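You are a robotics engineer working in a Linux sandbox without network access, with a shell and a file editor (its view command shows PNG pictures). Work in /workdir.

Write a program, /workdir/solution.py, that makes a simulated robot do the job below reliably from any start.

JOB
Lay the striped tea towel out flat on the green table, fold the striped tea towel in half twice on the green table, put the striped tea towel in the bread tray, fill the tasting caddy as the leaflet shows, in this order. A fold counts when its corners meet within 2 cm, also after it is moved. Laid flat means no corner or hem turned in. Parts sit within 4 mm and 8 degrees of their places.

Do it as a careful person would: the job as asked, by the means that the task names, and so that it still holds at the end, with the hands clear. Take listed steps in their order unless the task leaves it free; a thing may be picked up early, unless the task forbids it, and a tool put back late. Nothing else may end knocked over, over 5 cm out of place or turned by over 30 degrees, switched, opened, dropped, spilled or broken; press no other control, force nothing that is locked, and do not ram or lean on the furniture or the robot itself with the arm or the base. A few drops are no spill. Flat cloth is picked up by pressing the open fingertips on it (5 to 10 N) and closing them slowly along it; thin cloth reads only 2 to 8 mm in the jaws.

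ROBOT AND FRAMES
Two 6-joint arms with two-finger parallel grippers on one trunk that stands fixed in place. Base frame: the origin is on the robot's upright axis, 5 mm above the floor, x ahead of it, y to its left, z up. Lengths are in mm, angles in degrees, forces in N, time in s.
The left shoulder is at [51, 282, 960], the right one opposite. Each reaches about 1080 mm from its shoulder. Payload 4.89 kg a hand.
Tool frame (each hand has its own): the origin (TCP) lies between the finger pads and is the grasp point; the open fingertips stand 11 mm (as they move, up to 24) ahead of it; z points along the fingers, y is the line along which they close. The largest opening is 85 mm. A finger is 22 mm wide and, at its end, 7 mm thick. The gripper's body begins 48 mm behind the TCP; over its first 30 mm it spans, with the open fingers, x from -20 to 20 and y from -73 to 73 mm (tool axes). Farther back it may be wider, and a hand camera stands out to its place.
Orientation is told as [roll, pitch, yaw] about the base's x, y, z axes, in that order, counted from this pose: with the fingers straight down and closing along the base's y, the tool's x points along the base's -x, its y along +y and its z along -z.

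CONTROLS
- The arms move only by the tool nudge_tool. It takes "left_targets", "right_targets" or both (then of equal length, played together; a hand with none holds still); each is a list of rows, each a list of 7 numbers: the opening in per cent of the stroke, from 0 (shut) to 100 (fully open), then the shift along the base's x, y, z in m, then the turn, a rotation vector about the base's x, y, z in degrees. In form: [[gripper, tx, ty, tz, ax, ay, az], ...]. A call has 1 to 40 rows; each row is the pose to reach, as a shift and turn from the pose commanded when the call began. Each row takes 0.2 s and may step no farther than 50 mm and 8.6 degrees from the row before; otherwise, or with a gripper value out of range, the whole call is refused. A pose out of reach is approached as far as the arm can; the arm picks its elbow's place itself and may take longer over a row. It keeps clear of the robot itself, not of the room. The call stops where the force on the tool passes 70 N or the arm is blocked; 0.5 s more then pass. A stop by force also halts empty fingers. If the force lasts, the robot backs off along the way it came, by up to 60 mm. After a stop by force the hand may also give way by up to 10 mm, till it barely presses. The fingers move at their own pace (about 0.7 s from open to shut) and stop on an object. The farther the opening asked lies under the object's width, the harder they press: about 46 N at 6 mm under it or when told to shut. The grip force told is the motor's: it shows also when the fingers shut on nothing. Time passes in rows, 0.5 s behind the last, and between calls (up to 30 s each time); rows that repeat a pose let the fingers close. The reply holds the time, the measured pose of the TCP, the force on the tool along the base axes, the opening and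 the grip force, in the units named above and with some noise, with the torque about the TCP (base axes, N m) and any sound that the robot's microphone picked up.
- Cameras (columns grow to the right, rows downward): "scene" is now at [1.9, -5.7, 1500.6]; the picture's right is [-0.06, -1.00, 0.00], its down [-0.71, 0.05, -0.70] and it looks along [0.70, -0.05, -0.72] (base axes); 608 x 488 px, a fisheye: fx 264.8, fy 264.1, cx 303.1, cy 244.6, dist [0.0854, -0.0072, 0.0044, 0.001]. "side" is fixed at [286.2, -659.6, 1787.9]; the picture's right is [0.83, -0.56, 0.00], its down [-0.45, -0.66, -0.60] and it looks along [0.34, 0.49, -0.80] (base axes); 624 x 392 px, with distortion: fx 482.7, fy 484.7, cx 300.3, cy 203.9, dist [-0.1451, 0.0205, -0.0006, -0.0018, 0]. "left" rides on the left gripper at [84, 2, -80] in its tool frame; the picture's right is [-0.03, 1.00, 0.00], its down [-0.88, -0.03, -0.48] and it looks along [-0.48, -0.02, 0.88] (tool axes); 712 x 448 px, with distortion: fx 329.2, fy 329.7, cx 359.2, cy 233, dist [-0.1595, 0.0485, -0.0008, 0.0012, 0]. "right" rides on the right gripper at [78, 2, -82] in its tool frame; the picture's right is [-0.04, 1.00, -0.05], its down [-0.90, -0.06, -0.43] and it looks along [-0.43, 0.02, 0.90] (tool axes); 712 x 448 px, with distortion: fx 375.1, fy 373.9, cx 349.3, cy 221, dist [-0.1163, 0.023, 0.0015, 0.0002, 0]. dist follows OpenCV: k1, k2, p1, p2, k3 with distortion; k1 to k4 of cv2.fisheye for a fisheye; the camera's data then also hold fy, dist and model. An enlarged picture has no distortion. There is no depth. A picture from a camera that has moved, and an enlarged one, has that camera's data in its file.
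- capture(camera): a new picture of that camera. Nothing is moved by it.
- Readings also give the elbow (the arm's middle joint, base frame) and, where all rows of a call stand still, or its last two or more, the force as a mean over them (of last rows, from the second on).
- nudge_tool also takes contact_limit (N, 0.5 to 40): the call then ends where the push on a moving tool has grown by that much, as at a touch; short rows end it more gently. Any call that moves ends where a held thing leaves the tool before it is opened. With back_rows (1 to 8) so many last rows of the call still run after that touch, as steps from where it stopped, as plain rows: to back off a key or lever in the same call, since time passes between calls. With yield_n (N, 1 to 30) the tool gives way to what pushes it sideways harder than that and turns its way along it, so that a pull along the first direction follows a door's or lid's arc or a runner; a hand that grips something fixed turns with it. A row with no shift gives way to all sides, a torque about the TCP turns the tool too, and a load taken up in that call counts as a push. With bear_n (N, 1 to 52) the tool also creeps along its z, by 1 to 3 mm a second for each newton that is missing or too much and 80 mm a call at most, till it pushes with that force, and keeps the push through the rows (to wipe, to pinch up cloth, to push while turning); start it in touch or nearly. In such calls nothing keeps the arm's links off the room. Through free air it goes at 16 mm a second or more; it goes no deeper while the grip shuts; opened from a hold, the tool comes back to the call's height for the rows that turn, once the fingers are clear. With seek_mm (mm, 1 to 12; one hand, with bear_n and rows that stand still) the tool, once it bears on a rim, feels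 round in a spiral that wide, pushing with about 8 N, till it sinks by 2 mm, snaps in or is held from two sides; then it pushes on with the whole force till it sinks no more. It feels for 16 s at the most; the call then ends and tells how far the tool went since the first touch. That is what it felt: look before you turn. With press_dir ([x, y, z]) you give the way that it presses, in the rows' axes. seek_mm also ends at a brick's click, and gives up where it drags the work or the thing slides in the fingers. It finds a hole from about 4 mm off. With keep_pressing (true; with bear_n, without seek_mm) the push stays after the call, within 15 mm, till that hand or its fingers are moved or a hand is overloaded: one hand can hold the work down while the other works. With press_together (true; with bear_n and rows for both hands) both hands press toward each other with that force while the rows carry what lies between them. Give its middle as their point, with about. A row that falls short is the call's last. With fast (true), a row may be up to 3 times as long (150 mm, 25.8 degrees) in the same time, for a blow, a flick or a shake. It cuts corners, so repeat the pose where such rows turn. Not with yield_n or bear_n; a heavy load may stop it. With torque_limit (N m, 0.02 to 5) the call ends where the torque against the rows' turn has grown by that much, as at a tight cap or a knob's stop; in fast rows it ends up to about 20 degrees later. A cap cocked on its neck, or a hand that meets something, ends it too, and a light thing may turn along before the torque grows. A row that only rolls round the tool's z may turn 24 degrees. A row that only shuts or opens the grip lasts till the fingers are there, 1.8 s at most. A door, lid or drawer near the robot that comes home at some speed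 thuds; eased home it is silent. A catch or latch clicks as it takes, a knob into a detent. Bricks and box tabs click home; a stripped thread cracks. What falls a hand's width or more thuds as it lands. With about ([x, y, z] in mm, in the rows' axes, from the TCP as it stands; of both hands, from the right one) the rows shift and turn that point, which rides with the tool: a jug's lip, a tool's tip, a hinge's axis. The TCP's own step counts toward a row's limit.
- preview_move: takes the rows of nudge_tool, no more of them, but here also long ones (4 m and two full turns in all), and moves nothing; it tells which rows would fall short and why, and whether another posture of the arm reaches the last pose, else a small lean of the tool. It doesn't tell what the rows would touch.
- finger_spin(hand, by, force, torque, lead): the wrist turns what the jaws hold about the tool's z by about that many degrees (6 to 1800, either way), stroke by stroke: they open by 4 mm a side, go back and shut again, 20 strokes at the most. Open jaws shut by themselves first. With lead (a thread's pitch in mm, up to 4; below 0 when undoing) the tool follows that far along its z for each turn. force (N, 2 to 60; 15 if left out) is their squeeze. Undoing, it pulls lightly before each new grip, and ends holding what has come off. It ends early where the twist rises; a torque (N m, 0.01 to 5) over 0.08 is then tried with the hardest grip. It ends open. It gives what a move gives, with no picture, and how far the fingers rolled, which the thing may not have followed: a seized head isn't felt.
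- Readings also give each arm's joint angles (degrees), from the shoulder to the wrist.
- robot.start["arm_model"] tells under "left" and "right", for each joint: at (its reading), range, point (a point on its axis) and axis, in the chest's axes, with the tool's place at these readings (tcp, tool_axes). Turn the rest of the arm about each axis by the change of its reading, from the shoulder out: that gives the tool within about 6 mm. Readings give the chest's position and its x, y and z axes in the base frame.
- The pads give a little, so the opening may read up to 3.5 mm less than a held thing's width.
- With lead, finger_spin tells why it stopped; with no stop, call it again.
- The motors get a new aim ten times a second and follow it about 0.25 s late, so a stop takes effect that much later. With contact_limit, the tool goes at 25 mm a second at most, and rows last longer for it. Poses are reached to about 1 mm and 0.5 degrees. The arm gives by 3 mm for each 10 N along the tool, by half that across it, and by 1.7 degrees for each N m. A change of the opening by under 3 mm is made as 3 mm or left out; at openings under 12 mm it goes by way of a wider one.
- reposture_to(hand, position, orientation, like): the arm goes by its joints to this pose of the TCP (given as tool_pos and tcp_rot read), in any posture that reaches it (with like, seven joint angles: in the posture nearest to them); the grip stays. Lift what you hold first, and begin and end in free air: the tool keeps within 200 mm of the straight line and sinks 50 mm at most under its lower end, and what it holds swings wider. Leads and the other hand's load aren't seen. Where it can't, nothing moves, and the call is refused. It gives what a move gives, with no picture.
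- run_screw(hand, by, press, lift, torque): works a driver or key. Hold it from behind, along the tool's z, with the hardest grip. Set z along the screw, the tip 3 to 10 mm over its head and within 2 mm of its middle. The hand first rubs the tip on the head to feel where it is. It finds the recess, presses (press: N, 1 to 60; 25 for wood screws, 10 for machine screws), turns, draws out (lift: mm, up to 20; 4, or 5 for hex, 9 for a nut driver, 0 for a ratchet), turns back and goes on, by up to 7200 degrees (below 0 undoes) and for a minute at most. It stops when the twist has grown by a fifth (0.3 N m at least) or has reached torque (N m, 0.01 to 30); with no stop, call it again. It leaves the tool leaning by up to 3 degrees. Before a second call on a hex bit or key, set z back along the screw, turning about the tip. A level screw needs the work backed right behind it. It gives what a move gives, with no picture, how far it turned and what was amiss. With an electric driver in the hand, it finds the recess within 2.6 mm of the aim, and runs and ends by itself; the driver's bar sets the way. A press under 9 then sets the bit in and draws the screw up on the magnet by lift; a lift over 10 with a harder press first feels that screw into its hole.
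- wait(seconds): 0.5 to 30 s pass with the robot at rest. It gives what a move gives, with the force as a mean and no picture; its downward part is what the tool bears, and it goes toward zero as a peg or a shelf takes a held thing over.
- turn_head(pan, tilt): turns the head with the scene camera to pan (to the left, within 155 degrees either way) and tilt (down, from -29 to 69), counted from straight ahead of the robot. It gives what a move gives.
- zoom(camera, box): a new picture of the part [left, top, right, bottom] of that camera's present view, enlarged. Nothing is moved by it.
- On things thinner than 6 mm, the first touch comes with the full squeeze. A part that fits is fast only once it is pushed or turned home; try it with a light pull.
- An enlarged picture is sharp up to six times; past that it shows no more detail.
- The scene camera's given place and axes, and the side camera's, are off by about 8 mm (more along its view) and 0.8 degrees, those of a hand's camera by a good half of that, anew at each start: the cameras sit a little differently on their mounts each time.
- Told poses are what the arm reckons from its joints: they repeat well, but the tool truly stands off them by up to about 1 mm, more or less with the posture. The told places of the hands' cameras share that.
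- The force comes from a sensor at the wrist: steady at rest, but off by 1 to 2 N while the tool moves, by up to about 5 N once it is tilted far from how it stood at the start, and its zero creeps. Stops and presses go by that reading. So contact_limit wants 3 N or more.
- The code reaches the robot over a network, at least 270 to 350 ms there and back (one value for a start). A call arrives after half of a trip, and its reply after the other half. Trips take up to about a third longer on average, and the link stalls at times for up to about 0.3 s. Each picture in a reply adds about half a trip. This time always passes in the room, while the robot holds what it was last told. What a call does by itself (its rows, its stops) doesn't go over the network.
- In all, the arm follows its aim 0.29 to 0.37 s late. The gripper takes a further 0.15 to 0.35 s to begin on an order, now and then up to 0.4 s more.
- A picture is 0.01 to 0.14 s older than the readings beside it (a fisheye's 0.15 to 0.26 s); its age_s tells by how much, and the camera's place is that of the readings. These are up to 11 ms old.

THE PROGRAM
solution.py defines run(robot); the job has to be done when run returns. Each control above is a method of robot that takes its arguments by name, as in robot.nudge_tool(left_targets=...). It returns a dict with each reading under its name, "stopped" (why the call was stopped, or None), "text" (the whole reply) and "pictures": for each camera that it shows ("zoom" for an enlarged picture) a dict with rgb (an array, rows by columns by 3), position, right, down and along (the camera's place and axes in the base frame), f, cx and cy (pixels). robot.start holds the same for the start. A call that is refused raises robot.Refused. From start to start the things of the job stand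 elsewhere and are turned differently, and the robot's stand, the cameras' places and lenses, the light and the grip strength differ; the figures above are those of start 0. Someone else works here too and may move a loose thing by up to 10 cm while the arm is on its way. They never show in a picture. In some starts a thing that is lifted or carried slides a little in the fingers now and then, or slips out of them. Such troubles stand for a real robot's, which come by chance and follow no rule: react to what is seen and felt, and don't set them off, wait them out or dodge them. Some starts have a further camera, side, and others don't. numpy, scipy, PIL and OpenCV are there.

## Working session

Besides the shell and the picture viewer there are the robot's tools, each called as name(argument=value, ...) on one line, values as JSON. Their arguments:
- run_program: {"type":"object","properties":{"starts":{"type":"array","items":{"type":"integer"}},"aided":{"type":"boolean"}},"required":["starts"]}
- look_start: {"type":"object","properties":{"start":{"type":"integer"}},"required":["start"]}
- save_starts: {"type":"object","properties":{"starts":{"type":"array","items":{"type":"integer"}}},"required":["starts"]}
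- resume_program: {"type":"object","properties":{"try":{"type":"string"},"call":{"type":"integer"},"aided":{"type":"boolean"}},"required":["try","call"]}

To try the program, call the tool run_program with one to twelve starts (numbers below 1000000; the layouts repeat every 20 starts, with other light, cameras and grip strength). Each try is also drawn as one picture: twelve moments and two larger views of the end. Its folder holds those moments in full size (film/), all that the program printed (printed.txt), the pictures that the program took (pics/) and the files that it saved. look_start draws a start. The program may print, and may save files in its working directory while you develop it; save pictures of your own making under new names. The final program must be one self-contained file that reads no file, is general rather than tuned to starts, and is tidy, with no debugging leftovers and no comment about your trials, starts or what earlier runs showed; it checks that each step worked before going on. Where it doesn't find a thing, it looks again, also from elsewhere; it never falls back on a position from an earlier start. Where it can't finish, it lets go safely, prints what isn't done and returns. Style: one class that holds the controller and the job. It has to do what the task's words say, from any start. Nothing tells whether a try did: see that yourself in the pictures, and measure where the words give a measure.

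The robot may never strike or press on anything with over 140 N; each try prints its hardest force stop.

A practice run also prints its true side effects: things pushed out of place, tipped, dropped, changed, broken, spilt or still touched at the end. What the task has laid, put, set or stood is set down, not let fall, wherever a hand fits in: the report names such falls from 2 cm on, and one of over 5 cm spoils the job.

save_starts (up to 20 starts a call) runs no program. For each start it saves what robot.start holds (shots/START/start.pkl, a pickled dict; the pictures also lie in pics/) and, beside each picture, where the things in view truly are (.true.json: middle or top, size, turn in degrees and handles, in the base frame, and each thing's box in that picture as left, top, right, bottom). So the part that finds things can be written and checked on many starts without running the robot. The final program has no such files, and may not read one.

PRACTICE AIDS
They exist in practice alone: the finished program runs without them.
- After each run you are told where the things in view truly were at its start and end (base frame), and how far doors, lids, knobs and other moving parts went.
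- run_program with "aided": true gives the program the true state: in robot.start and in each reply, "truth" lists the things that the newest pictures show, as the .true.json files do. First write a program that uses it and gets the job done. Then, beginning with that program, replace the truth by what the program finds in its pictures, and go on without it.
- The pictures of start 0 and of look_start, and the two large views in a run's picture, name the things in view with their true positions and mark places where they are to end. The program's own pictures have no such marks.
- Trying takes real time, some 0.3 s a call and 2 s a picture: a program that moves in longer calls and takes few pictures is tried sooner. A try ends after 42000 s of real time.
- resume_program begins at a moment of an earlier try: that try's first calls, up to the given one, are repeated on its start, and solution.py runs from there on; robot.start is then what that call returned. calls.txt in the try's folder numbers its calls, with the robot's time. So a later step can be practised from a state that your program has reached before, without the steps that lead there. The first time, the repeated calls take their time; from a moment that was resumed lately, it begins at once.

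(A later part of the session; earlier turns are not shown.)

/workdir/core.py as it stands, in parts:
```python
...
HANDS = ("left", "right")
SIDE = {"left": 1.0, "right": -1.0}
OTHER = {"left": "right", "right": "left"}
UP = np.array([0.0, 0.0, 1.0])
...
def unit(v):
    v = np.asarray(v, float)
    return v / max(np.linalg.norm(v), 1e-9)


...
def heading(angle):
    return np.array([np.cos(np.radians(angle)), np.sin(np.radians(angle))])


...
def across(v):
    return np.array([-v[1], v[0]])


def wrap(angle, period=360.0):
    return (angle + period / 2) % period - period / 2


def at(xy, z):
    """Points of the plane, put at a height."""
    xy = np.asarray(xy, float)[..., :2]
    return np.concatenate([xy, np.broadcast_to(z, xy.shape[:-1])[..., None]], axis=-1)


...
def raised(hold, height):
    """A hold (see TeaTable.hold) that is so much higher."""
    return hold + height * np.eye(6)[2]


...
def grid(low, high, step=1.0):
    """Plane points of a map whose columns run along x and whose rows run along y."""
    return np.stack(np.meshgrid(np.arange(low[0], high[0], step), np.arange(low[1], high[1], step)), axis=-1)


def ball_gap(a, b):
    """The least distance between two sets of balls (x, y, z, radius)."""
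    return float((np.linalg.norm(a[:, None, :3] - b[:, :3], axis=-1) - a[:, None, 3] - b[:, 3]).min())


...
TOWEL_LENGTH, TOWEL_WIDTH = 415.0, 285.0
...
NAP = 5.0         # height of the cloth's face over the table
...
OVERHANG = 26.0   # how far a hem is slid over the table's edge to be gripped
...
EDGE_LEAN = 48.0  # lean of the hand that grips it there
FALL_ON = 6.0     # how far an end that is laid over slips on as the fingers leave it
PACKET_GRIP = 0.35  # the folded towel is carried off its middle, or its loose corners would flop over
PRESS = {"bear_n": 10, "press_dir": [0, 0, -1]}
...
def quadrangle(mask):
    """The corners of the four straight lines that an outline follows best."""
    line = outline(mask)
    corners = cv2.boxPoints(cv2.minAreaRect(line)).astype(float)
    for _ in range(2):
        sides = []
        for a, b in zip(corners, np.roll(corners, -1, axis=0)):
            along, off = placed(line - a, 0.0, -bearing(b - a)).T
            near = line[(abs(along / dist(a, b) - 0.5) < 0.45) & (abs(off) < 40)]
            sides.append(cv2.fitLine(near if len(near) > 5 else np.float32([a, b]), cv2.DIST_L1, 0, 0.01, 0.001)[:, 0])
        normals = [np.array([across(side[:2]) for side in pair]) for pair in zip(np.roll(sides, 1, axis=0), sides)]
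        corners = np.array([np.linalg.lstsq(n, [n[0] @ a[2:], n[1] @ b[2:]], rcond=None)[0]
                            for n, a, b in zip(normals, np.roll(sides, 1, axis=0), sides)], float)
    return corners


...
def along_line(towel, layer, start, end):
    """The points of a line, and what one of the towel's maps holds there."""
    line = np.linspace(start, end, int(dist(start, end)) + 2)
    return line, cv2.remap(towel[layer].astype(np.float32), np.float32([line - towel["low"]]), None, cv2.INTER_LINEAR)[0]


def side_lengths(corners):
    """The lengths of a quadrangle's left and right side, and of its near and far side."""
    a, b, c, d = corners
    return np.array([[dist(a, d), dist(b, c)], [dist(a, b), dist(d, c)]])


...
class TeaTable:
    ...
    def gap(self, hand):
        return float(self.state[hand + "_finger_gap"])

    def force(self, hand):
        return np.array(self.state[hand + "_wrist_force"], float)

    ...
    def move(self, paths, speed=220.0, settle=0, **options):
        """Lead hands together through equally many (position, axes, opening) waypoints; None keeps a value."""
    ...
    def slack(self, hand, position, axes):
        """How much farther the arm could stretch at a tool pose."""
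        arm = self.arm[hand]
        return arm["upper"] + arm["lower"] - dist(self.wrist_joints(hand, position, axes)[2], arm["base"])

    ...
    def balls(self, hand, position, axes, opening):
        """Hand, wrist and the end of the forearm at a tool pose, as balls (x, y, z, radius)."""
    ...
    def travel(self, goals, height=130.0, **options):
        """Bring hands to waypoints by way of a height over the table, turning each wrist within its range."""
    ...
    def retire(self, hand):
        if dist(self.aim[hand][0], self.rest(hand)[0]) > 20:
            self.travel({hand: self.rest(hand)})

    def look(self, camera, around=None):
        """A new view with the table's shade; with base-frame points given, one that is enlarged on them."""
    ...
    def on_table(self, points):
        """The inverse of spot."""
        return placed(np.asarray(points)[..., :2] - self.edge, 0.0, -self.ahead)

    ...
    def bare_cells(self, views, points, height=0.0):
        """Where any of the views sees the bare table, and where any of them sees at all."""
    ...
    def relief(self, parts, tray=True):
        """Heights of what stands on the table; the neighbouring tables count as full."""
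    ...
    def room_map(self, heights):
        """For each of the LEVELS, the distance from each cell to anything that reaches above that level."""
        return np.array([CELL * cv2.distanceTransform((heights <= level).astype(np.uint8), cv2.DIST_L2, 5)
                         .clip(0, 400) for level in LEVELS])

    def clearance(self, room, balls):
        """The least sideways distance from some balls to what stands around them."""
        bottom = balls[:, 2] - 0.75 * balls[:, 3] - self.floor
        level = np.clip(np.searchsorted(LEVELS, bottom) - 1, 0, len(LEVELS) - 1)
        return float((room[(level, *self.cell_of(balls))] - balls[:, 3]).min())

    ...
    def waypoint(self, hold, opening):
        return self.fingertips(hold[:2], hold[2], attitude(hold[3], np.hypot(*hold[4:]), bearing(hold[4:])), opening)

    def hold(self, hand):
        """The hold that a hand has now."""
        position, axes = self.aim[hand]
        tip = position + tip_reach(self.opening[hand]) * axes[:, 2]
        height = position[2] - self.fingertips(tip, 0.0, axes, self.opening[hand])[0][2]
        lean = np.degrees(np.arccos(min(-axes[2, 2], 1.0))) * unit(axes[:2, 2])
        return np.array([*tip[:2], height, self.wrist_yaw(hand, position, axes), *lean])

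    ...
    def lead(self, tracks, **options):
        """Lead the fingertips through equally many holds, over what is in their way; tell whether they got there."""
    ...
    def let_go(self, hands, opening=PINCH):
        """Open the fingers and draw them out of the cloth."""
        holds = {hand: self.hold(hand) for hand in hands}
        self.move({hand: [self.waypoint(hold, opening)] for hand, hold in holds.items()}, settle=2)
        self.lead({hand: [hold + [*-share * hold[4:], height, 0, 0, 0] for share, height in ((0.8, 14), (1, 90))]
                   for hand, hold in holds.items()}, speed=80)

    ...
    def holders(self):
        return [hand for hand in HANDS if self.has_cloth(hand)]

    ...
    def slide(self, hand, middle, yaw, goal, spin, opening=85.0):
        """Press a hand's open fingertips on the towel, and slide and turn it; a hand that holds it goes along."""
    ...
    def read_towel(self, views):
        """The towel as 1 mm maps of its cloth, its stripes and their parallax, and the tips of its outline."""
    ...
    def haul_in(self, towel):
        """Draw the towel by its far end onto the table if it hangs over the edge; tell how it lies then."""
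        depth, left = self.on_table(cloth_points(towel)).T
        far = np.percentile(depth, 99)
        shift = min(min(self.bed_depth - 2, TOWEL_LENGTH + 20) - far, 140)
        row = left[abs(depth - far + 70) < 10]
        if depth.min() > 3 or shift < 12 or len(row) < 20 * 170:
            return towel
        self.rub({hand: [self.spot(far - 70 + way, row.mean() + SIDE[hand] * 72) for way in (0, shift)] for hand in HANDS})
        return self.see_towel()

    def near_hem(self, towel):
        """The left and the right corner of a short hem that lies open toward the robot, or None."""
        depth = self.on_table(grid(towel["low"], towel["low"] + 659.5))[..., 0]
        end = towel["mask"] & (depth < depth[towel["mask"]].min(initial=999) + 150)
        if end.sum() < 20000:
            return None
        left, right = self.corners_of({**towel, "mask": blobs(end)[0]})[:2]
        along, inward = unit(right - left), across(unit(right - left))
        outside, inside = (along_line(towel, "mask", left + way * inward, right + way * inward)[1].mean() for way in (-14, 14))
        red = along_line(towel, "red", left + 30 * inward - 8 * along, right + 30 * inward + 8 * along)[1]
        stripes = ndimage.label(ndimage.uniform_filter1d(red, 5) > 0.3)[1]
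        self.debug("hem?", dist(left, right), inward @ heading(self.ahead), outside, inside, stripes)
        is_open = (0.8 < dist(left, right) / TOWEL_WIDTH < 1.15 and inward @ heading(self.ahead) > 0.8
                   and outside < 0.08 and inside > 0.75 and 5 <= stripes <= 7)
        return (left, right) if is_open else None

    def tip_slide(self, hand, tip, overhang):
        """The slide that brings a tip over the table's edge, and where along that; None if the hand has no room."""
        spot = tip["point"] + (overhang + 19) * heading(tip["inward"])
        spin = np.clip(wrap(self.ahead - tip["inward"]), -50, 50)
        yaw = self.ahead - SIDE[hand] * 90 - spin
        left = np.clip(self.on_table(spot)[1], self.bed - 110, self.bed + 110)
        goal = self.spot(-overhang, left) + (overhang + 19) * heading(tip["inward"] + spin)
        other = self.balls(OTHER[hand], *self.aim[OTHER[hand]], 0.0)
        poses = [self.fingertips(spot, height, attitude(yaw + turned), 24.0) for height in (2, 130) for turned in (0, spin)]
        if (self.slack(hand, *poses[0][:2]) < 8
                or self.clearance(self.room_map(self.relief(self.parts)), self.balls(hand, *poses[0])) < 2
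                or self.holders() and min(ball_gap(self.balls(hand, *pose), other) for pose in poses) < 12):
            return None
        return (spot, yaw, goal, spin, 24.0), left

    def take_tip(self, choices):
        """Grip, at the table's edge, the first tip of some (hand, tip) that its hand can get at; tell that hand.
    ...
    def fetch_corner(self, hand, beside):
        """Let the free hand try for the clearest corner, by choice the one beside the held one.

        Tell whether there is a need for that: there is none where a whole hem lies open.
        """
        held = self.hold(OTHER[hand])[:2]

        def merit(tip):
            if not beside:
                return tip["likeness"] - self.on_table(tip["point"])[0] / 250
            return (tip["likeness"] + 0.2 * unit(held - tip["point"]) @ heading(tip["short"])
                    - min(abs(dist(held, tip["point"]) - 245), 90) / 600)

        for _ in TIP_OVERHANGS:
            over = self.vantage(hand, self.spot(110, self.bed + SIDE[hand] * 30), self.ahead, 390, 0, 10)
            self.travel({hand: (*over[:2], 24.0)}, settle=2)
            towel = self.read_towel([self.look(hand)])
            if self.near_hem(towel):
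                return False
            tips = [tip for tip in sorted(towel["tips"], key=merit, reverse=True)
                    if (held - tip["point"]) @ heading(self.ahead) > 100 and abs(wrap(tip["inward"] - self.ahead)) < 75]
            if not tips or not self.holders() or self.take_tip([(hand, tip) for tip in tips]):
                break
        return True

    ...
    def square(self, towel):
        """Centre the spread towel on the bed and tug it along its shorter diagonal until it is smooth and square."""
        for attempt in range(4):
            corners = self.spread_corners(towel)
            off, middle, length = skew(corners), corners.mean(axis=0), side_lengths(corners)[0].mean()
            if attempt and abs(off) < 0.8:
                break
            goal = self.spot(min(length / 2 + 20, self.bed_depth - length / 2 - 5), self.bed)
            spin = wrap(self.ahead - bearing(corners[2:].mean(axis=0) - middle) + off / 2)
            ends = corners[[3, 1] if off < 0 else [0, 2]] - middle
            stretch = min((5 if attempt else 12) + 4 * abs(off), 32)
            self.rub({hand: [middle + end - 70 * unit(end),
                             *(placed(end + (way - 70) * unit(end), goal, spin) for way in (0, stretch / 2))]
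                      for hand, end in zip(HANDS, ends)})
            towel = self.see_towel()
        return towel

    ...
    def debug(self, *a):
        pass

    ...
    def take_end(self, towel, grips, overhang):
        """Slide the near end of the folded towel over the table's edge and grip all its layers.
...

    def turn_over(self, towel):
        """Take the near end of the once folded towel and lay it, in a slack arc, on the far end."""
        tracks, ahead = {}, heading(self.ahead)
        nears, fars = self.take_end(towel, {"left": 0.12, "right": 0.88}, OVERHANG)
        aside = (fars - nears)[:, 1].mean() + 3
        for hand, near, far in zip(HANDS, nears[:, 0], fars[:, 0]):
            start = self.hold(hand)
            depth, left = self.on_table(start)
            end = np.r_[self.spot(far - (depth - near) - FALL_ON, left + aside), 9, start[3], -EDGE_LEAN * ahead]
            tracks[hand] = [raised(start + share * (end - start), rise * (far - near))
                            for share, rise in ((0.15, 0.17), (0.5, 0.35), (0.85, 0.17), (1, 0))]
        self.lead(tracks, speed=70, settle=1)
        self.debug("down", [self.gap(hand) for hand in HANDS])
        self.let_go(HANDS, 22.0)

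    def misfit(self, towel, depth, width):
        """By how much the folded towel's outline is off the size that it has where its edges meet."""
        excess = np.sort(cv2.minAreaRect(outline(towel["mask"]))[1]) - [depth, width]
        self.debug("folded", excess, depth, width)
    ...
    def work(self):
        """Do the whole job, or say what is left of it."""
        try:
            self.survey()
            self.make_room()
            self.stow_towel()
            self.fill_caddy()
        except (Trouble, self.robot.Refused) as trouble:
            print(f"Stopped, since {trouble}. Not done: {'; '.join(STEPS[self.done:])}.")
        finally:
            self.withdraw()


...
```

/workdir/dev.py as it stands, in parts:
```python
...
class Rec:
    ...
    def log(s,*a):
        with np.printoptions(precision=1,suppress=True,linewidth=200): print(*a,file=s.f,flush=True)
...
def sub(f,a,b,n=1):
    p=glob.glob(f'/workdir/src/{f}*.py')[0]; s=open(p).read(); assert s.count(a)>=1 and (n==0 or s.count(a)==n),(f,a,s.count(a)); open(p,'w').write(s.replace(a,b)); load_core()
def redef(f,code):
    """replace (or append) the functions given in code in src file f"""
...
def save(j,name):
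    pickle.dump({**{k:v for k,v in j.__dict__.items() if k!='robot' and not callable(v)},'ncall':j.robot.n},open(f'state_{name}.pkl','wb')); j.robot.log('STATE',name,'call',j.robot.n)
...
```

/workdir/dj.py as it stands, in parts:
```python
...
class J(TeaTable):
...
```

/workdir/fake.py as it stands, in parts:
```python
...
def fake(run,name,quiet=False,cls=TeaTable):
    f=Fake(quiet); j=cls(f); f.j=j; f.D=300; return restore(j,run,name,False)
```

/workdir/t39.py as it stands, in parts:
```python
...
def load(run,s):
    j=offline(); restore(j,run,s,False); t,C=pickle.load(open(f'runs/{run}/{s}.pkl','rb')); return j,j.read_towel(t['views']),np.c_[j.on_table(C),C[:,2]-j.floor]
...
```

View /workdir/v/a.png

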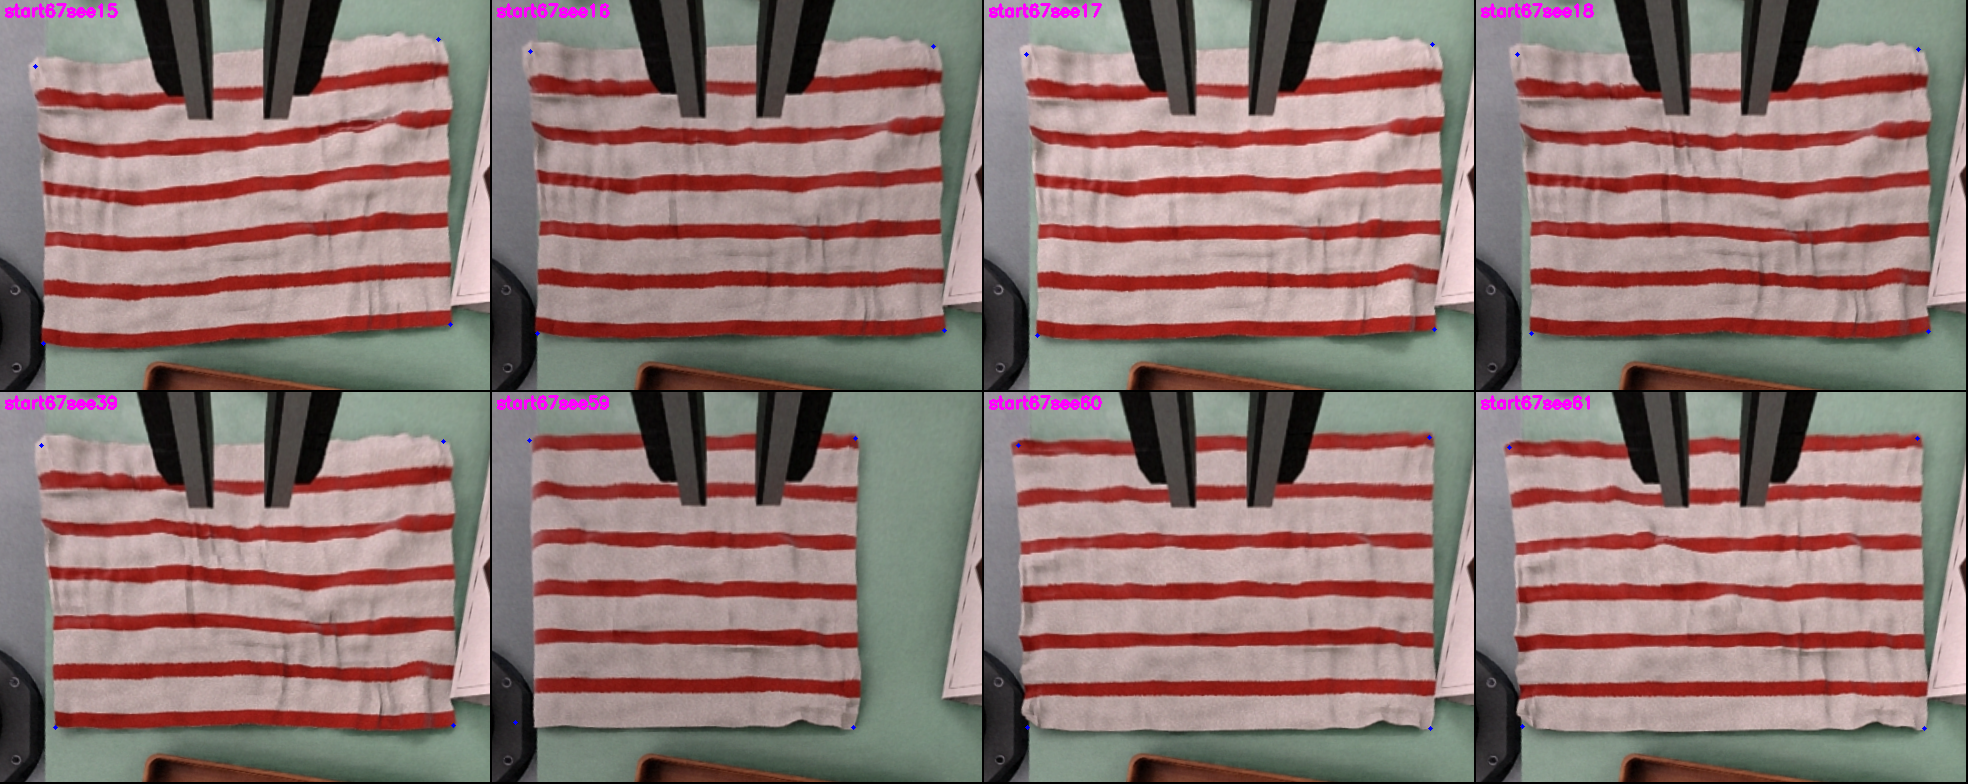

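```bash
cd /workdir && cat > e.py <<'E'
from dev import *
sub('d_','''                            for n, a, b in zip(normals, np.roll(sides, 1, axis=0), sides)], float)
    return corners''','''                            for n, a, b in zip(normals, np.roll(sides, 1, axis=0), sides)], float)
    return np.clip(corners, 0, len(mask))''')
sub('d_','FALL_ON = 6.0     # how far an end that is laid over slips on as the fingers leave it\n','')
redef('q_','''    def slide(self, hand, start, goal, spin, opening=85.0):
        """Press open fingertips on the towel at a hold, and slide and turn it; a hand that holds it goes along."""
        if not self.travel({hand: self.waypoint(raised(start, 16), opening)}):
            return False
        for _ in range(3):
            self.move({hand: [(None, None, None)]}, settle=6, **PRESS)
            if self.force(hand)[2] > 6.5:
                break
        shift = goal - start[:2]
        paths = {other: [(self.aim[other][0] + at(shift, 0.0), None, None)] for other in self.holders()}
        end = self.hold(hand) + [*shift, -len(paths), spin, 0, 0]
        self.move({**paths, hand: [self.waypoint(end, opening)]}, speed=50, **({} if paths else PRESS))
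        self.move({hand: [(self.aim[hand][0] + 60 * UP, None, None)]}, speed=120)
        return True

    def slide_towel(self, middle, direction, goal, spin):
        """Slide and turn the towel with the left hand's fingertips, set in a line along a direction."""
        outward = self.outward("left", middle)
        yaw = wrap(direction + 90 + spin / 2 - outward, 180) + outward - spin / 2
        self.retire("right")
        self.slide("left", np.array([*middle, 0, yaw, 0, 0]), goal, spin)
''')
redef('r_','''    def tip_slide(self, hand, tip, overhang):
        """The slide that brings a tip over the table's edge, and where along that; None if the hand has no room."""
        spot = tip["point"] + (overhang + 19) * heading(tip["inward"])
        spin = np.clip(wrap(self.ahead - tip["inward"]), -50, 50)
        left = np.clip(self.on_table(spot)[1], self.bed - 110, self.bed + 110)
        goal = self.spot(-overhang, left) + (overhang + 19) * heading(tip["inward"] + spin)
        other, room = self.balls(OTHER[hand], *self.aim[OTHER[hand]], 0.0), self.room_map(self.relief(self.parts))
        for lean in (0, 8, 16, 24, 32):
            start = np.array([*spot, 0, self.ahead - SIDE[hand] * 90 - spin, *lean * heading(self.outward(hand, spot))])
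            poses = [self.waypoint(start + [0, 0, height, turned, 0, 0], 24.0) for height in (2, 130) for turned in (0, spin)]
            if (self.slack(hand, *poses[0][:2]) > 8 and self.clearance(room, self.balls(hand, *poses[0])) > 2
                    and (not self.holders() or min(ball_gap(self.balls(hand, *pose), other) for pose in poses) > 12)):
                return (start, goal, spin, 24.0), left
        return None
''')
sub('r_','''            if not tips or not self.holders() or self.take_tip([(hand, tip) for tip in tips]):
                break''','''            misses = self.misses
            if not self.holders() or self.take_tip([(hand, tip) for tip in tips]) or self.misses == misses:
                break''')
sub('r_','''side_lengths(corners)[0].mean()
            if attempt and abs(off) < 0.8:
                break
            goal = self.spot(min(length / 2 + 20, self.bed_depth - length / 2 - 5), self.bed)''','''side_lengths(corners)[0].max()
            if attempt and abs(off) < 0.8 and self.on_table(corners)[:, 0].max() < self.bed_depth - 3:
                break
            goal = self.spot(min(length / 2 + 20, self.bed_depth - length / 2 - 12), self.bed)''')
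sub('r_','min(self.bed_depth - 2, TOWEL_LENGTH + 20)','min(self.bed_depth - 6, TOWEL_LENGTH + 20)')
redef('s_','''    def turn_over(self, towel):
        """Take the near end of the once folded towel and lay it, in a slack arc, on the far end."""
        tracks, ends, ahead = {}, {}, heading(self.ahead)
        nears, fars = self.take_end(towel, {"left": 0.12, "right": 0.88}, OVERHANG)
        aside = (fars - nears)[:, 1] @ [0.7, 0.3] + 3
        for hand, near, far in zip(HANDS, nears[:, 0], fars[:, 0]):
            start = self.hold(hand)
            depth, left = self.on_table(start)
            ends[hand] = np.r_[self.spot(far - (depth - near), left + aside), 9, start[3], -EDGE_LEAN * ahead]
            tracks[hand] = [raised(start + share * (ends[hand] - start), rise * (far - near))
                            for share, rise in ((0.15, 0.17), (0.5, 0.35), (0.85, 0.17))]
        self.lead(tracks, speed=70, settle=1)
        slid = self.hem_shift(self.look("left"), *(self.spot(*far) for far in fars))
        self.debug("aloft", slid)
        self.lead({hand: [end + [*slid * ahead, 0, 0, 0, 0]] for hand, end in ends.items()}, speed=70, settle=1)
        self.debug("down", [self.gap(hand) for hand in HANDS])
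        self.let_go(HANDS, 22.0)
''')
sub('s_','''    def turn_over(self''','''    def hem_shift(self, view, left, right):
        """How far beyond its former corners a view shows the left part of the far hem."""
        along = unit(right - left)
        bare = self.bare_cells([view], left + grid((-15, 10), (30, 60)) @ [across(along), along], NAP)[0]
        return max(np.median(np.argmax(bare, axis=1)) - 15, 0)

    def turn_over(self''')
sub('s_','except (Trouble, self.robot.Refused) as trouble:','except Exception as trouble:')
E
python3 e.py && grep -n "self.slide(" src/*.py; python3 lint.py | grep -v "unused local"; cat fake.py | head -60; cat src/p_parts.py
```

```text
src/q_cloth.py:207:        self.slide("left", np.array([*middle, 0, yaw, 0, 0]), goal, spin)
src/r_towel.py:238:                taken = self.slide(hand, *plan[0]) and self.take_overhang({hand: plan[1]}, facing)
unused globals {'run'}
missing set() unused {'__init__', 'work'}
long [1499, 1516]
"""kinematic stand-in for the robot: checks rows, reach, arm gap"""
from dj import *
class Fake:
    class Refused(Exception): pass
    truth=None; n=0
    def __init__(s,quiet=False): s.start=pickle.load(open('/workdir/shots/0/start.pkl','rb')); s.quiet=quiet; s.t=0; s.bad=[]
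    def log(s,*a): pass
    def nudge_tool(s,**kw):
        j=s.j; out={'stopped':None,'text':''}; P={h:(*j.aim[h],j.opening[h]) for h in HANDS}; worst=[1e3,1e3,0,0]
        hs=[h for h in HANDS if h+'_targets' in kw]
        for k in range(len(kw[hs[0]+'_targets'])):
            for h in hs:
                r=np.array(kw[h+'_targets'][k]); new=(j.aim[h][0]+r[1:4]*1000,turn(r[4:])@j.aim[h][1],r[0]*.85)
                assert dist(new[0],P[h][0])<=50 and np.linalg.norm(turn_between(P[h][1],new[1]))<=8.6
                P[h]=new; worst[0]=min(worst[0],j.slack(h,*new[:2])); worst[2]=max(worst[2],abs(j.wrist_yaw(h,*new[:2])-j.straight(h,*new[:2]))); worst[3]=max(worst[3],np.degrees(np.arccos(min(1,-new[1][2,2]))))
            worst[1]=min(worst[1],ball_gap(*(j.balls(h,*P[h]) for h in HANDS))); s.t+=.2
            if kw.get('contact_limit') and len(hs)==2 and dist(*(P[h][0]+24*P[h][1][:,2] for h in HANDS))>s.D: out['stopped']='taut'; break
        for h in hs:
            out[h+'_tool_pos']=P[h][0]; out[h+'_tcp_rot']=Rotation.from_matrix(P[h][1]@FINGERS_DOWN).as_euler('xyz',degrees=True); out[h+'_wrist_force']=[0,0,kw.get('bear_n',0)]; out[h+'_finger_gap']=max(P[h][2],3)
        if worst[0]<2 or worst[1]<5 or worst[2]>170: s.bad.append((s.n,np.round(worst).tolist()))
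        if not s.quiet: print(s.n,k+1,np.round(worst),[P[h][0].round().tolist() for h in hs])
        s.n+=1
        return out
def fake(run,name,quiet=False,cls=TeaTable):
    f=Fake(quiet); j=cls(f); f.j=j; f.D=300; return restore(j,run,name,False)

    # ------------------------------------------------------------ jars and pots

    def part_grip(self, part, foot, axes, opening, lift=0.0, place=None):
        """The waypoint at which the pads lie on the upper half of a part."""
        place = part["place"] if place is None else place
        pads = at(place, self.floor + foot + lift + PART_HEIGHT[part["kind"]] * self.scale - 10)
        return pads - 10 * axes[:, 2], axes, opening

    def plan_carry(self, part, goal, foot, extra=0.0):
        """The hand and its axes for taking a part and for setting it down upright, with room at both ends."""
        room = self.room_map(np.maximum(self.relief([p for p in self.parts if p is not part]), extra))
        width, plans = 36 * self.scale, []
        for hand, lean in itertools.product(("right", "left"), (0, 10, -10, 18, -18, 25, -25, -32, -38)):
            ends = []
            for place, level, opening, wish in ((part["place"], part["foot"], width + 14, 12),
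                                                (goal, foot, width + 8, 7)):
                choices = [(-1e3, None)]
                for spin in range(-150, 151, 10) if lean >= 0 else (*range(110, 171, 10), *range(-170, -109, 10)):
                    yaw = self.outward(hand, place) + SIDE[hand] * 9 + spin
                    grip = self.part_grip(part, level, attitude(yaw, lean, yaw), opening, place=place)
                    if min(self.slack(hand, grip[0] + lift * UP, grip[1]) for lift in (0, 90)) > 6:
                        free = self.clearance(room, self.balls(hand, *grip))
                        choices.append((min(free - wish, 0) - 0.02 * abs(spin), grip[1]))
                ends.append(max(choices, key=lambda choice: choice[0]))
            plans.append((ends[0][0] + ends[1][0] - 0.15 * abs(lean), hand, ends[0][1], ends[1][1]))
            if plans[-1][0] > -3:
                break
        merit, *plan = max(plans, key=lambda p: p[0])
        if merit < -100:
            raise Trouble(f"the {part['kind']} part is out of reach")
        return plan

    def spot_part(self, hand, part):
        """Look for a part around its place and note where it stands; tell whether it was found."""
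        view = self.look(hand)
        others = [p["place"] for p in self.parts if p is not part]
        found = [p for p in self.sightings([view], part["place"] - 175, part["place"] + 175)
                 if p["kind"] == part["kind"] and all(dist(p["place"], other) > 25 for other in others)]
        if found:
            part.update(found[0])
            self.centre(part, view)
        return bool(found)

    def centre(self, part, view):
        """Note a part's exact place; tell whether the view shows it there."""
        place = centre_part(view, part, self.floor, self.scale)
        if place is not None:
            part["place"] = place
        return place is not None

    def swing(self, hand, goal, height=130.0, **options):
        """Travel with one hand while the other one rests."""
        self.retire(OTHER[hand])
        return self.travel({hand: goal}, height, **options)

    def take_part(self, part, goal, foot, extra):
        """Find a part anew, grip it and lift it; tell the hand and its axes for setting it down, or None."""
        for yaw, height in ((0, 270), (50, 340), (-50, 380)):
            hand = "right" if self.on_table(part["place"])[1] < 100 else "left"
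            self.swing(hand, self.vantage(hand, part["place"], self.outward(hand, part["place"]) + yaw, height, 5),
                       settle=1)
            if self.spot_part(hand, part):
                break
        else:
            return None
        width = 36 * self.scale
        hand, axes, end_axes = self.plan_carry(part, goal, foot, extra)
        level = part["foot"]
        if not self.swing(hand, self.part_grip(part, level, axes, width + 14, 42), settle=1):
            return None
        if not self.centre(part, self.look(hand)):
            return None
        grip = self.part_grip(part, level, axes, width + 14)
        if self.move({hand: [self.part_grip(part, level, axes, width + 14, 30), grip]}, speed=50, contact_limit=6):
            self.move({hand: [(None, None, width - 7)]}, settle=2)
            if abs(self.gap(hand) - width) < 4.5 and self.state[hand + "_gripper_force"] > 5:
                return hand, end_axes
            self.move({hand: [(None, None, width + 14)]})
        self.move({hand: [(grip[0] + 70 * UP, None, None)]})
        return None

    def holds_part(self, hand):
        return self.gap(hand) > 36 * self.scale - 5 > self.opening[hand]

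    def release_part(self, hand):
        self.move({hand: [(None, None, 36 * self.scale + 8)]}, settle=1)
        self.move({hand: [(self.aim[hand][0] + 60 * UP, None, None)]}, speed=120)

    def set_down(self, hand, part, place, foot, axes, heights):
        """Carry a held part to a place, over what stands on the way, and lower it; tell whether it stands there."""
        way = np.linspace(self.aim[hand][0][:2], place, 40)
        lift = np.clip(heights[self.cell_of(way)].max() + 14, 42, 85) - foot
        over, near, seat, deep = (self.part_grip(part, foot, axes, None, up, place) for up in (lift, foot + 8, 0, -14))
        if not self.swing(hand, over, over[0][2] - self.floor, speed=140, settle=1) or not self.holds_part(hand):
            return False
        if foot and self.bare_cells([self.look(hand)], self.cells)[0][shrink(self.under_caddy(), 3)].mean() > 0.06:
            return False
        self.move({hand: [near]}, speed=60)
        for limit in (5, 7):
            if self.pose(hand)[0][2] > seat[0][2] + 2.5:
                self.move({hand: [deep]}, speed=15, contact_limit=limit)
                self.debug("touch", self.pose(hand)[0][2] - seat[0][2])
        if foot and self.pose(hand)[0][2] > seat[0][2] + 6:
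            self.move({hand: [(None, None, None)]}, settle=2, bear_n=8, seek_mm=5, press_dir=[0, 0, -1])
        return self.holds_part(hand) and abs(self.pose(hand)[0][2] - seat[0][2]) < (6 if foot else 12)

    def carry_part(self, part, goal, foot=0.0, extra=0.0):
        """Move a part to a place on the table, or into a socket whose floor is at foot; tell whether it got there."""
        taken = self.take_part(part, goal, foot, extra)
        if taken is None:
            return False
        hand, axes = taken
        home = part["place"], part["foot"], self.aim[hand][1]
        heights = cv2.dilate(np.maximum(self.relief([p for p in self.parts if p is not part]), extra), disc(48 / CELL))
        there = self.set_down(hand, part, goal, foot, axes, heights)
        if there:
            part.update(place=np.array(goal), foot=foot)
        elif self.holds_part(hand) and not self.set_down(hand, part, *home, heights):
            self.move({hand: [(self.aim[hand][0] - 90 * UP, None, None)]}, speed=20, contact_limit=5)
        self.release_part(hand)
        return there
```

```bash
cd /workdir && cat > e.py <<'E'
from dev import *
sub('r_','''        outside, inside = (along_line(towel, "mask", left + way * inward, right + way * inward)[1].mean() for way in (-14, 14))''','''        outside, inside = (along_line(towel, "mask", left + way * inward, right + way * inward)[1].mean()
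                           for way in (-14, 14))''')
sub('r_','''            poses = [self.waypoint(start + [0, 0, height, turned, 0, 0], 24.0) for height in (2, 130) for turned in (0, spin)]''','''            poses = [self.waypoint(start + [0, 0, up, turned, 0, 0], 24.0) for up in (2, 130) for turned in (0, spin)]''')
E
python3 e.py; python3 lint.py | grep -v "unused local"; cat > t40.py <<'E'
from fake import *
for d in sorted(glob.glob('runs/058*')):
    done=set()
    for l in open(d+'/log.txt'):
        if l.startswith('STATE'): see=l.split()[1]; sl=False
        if l.startswith('>> slide'): sl=True
        if l.startswith('>> trail'): first=True
        if l.startswith('>> take_tip') and '= None' in l and not sl and first:
            first=False
            j=fake(d[5:],see,True); t,C=pickle.load(open(f'{d}/{see}.pkl','rb')); t=j.read_towel(t['views'])
            if not j.holders(): print(d,see,'no holder'); continue
            hand=OTHER[j.holders()[0]]; held=j.hold(OTHER[hand])[:2]
            T=[tip for tip in t['tips'] if (held-tip['point'])@heading(j.ahead)>100 and abs(wrap(tip['inward']-j.ahead))<75]
            P=[j.tip_slide(hand,tip,35) for tip in T]
            print(d,see,hand,[(j.on_table(tip['point']).round().tolist(),round(tip['likeness'],2),p and round(np.hypot(*p[0][0][4:]))) for tip,p in zip(T,P)],j.take_tip([(hand,tip) for tip in T]),j.robot.bad)
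E
python3 t40.py
```

```text
unused globals {'run'}
missing set() unused {'work', '__init__'}
long []
runs/058_start61 see04 right [([225.0, -7.0], 0.17, 8), ([175.0, 38.0], 0.53, 8), ([209.0, 70.0], 0.25, 8), ([237.0, 101.0], 0.21, 16)] right []
runs/058_start65 see18 left [([256.0, -92.0], 0.4, 16), ([286.0, -49.0], 0.24, 16)] left []
runs/058_start68 see08 right [([163.0, 25.0], 0.23, 8), ([151.0, 39.0], 0.18, 8), ([110.0, 89.0], 0.92, 8), ([150.0, 130.0], 0.2, 8), ([203.0, 168.0], 0.34, 16)] right []
runs/058_start68 see12 right [([195.0, 8.0], 0.34, 8), ([197.0, 47.0], 0.18, 16), ([173.0, 90.0], 0.32, 16), ([179.0, 131.0], 0.19, 16), ([224.0, 171.0], 0.3, 24)] right []
runs/058_start68 see17 right [([200.0, -18.0], 0.32, 8), ([177.0, 9.0], 0.32, 8), ([154.0, 53.0], 0.57, 8)] right []
runs/058_start68 see37 right [([176.0, 96.0], 0.23, 16), ([173.0, 124.0], 0.11, 16), ([204.0, 160.0], 0.25, 24), ([227.0, 172.0], 0.16, 24)] right []
runs/058_start68 see44 right [([186.0, 17.0], 0.35, 8), ([183.0, 64.0], 0.13, 16), ([180.0, 115.0], 0.27, 16)] right []
runs/058_start68 see49 left [([227.0, -79.0], 0.61, 8)] left []
```

```bash
cd /workdir && cat > solution.py <<'E'
import sys; sys.path.insert(0,"/workdir")
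from dj import *
def run(robot):
    r=Rec(robot); j=J(r); j.limit=8000; j.film=('pinched','aloft','down')
    try: j.work()
    finally: r.log('END done',j.done); save(j,'end')
E
cp -r src src_059; du -sh runs; df -h /workdir | tail -1
```

```text
14G	runs
/dev/vda        252G   16G   67G  19% /
```

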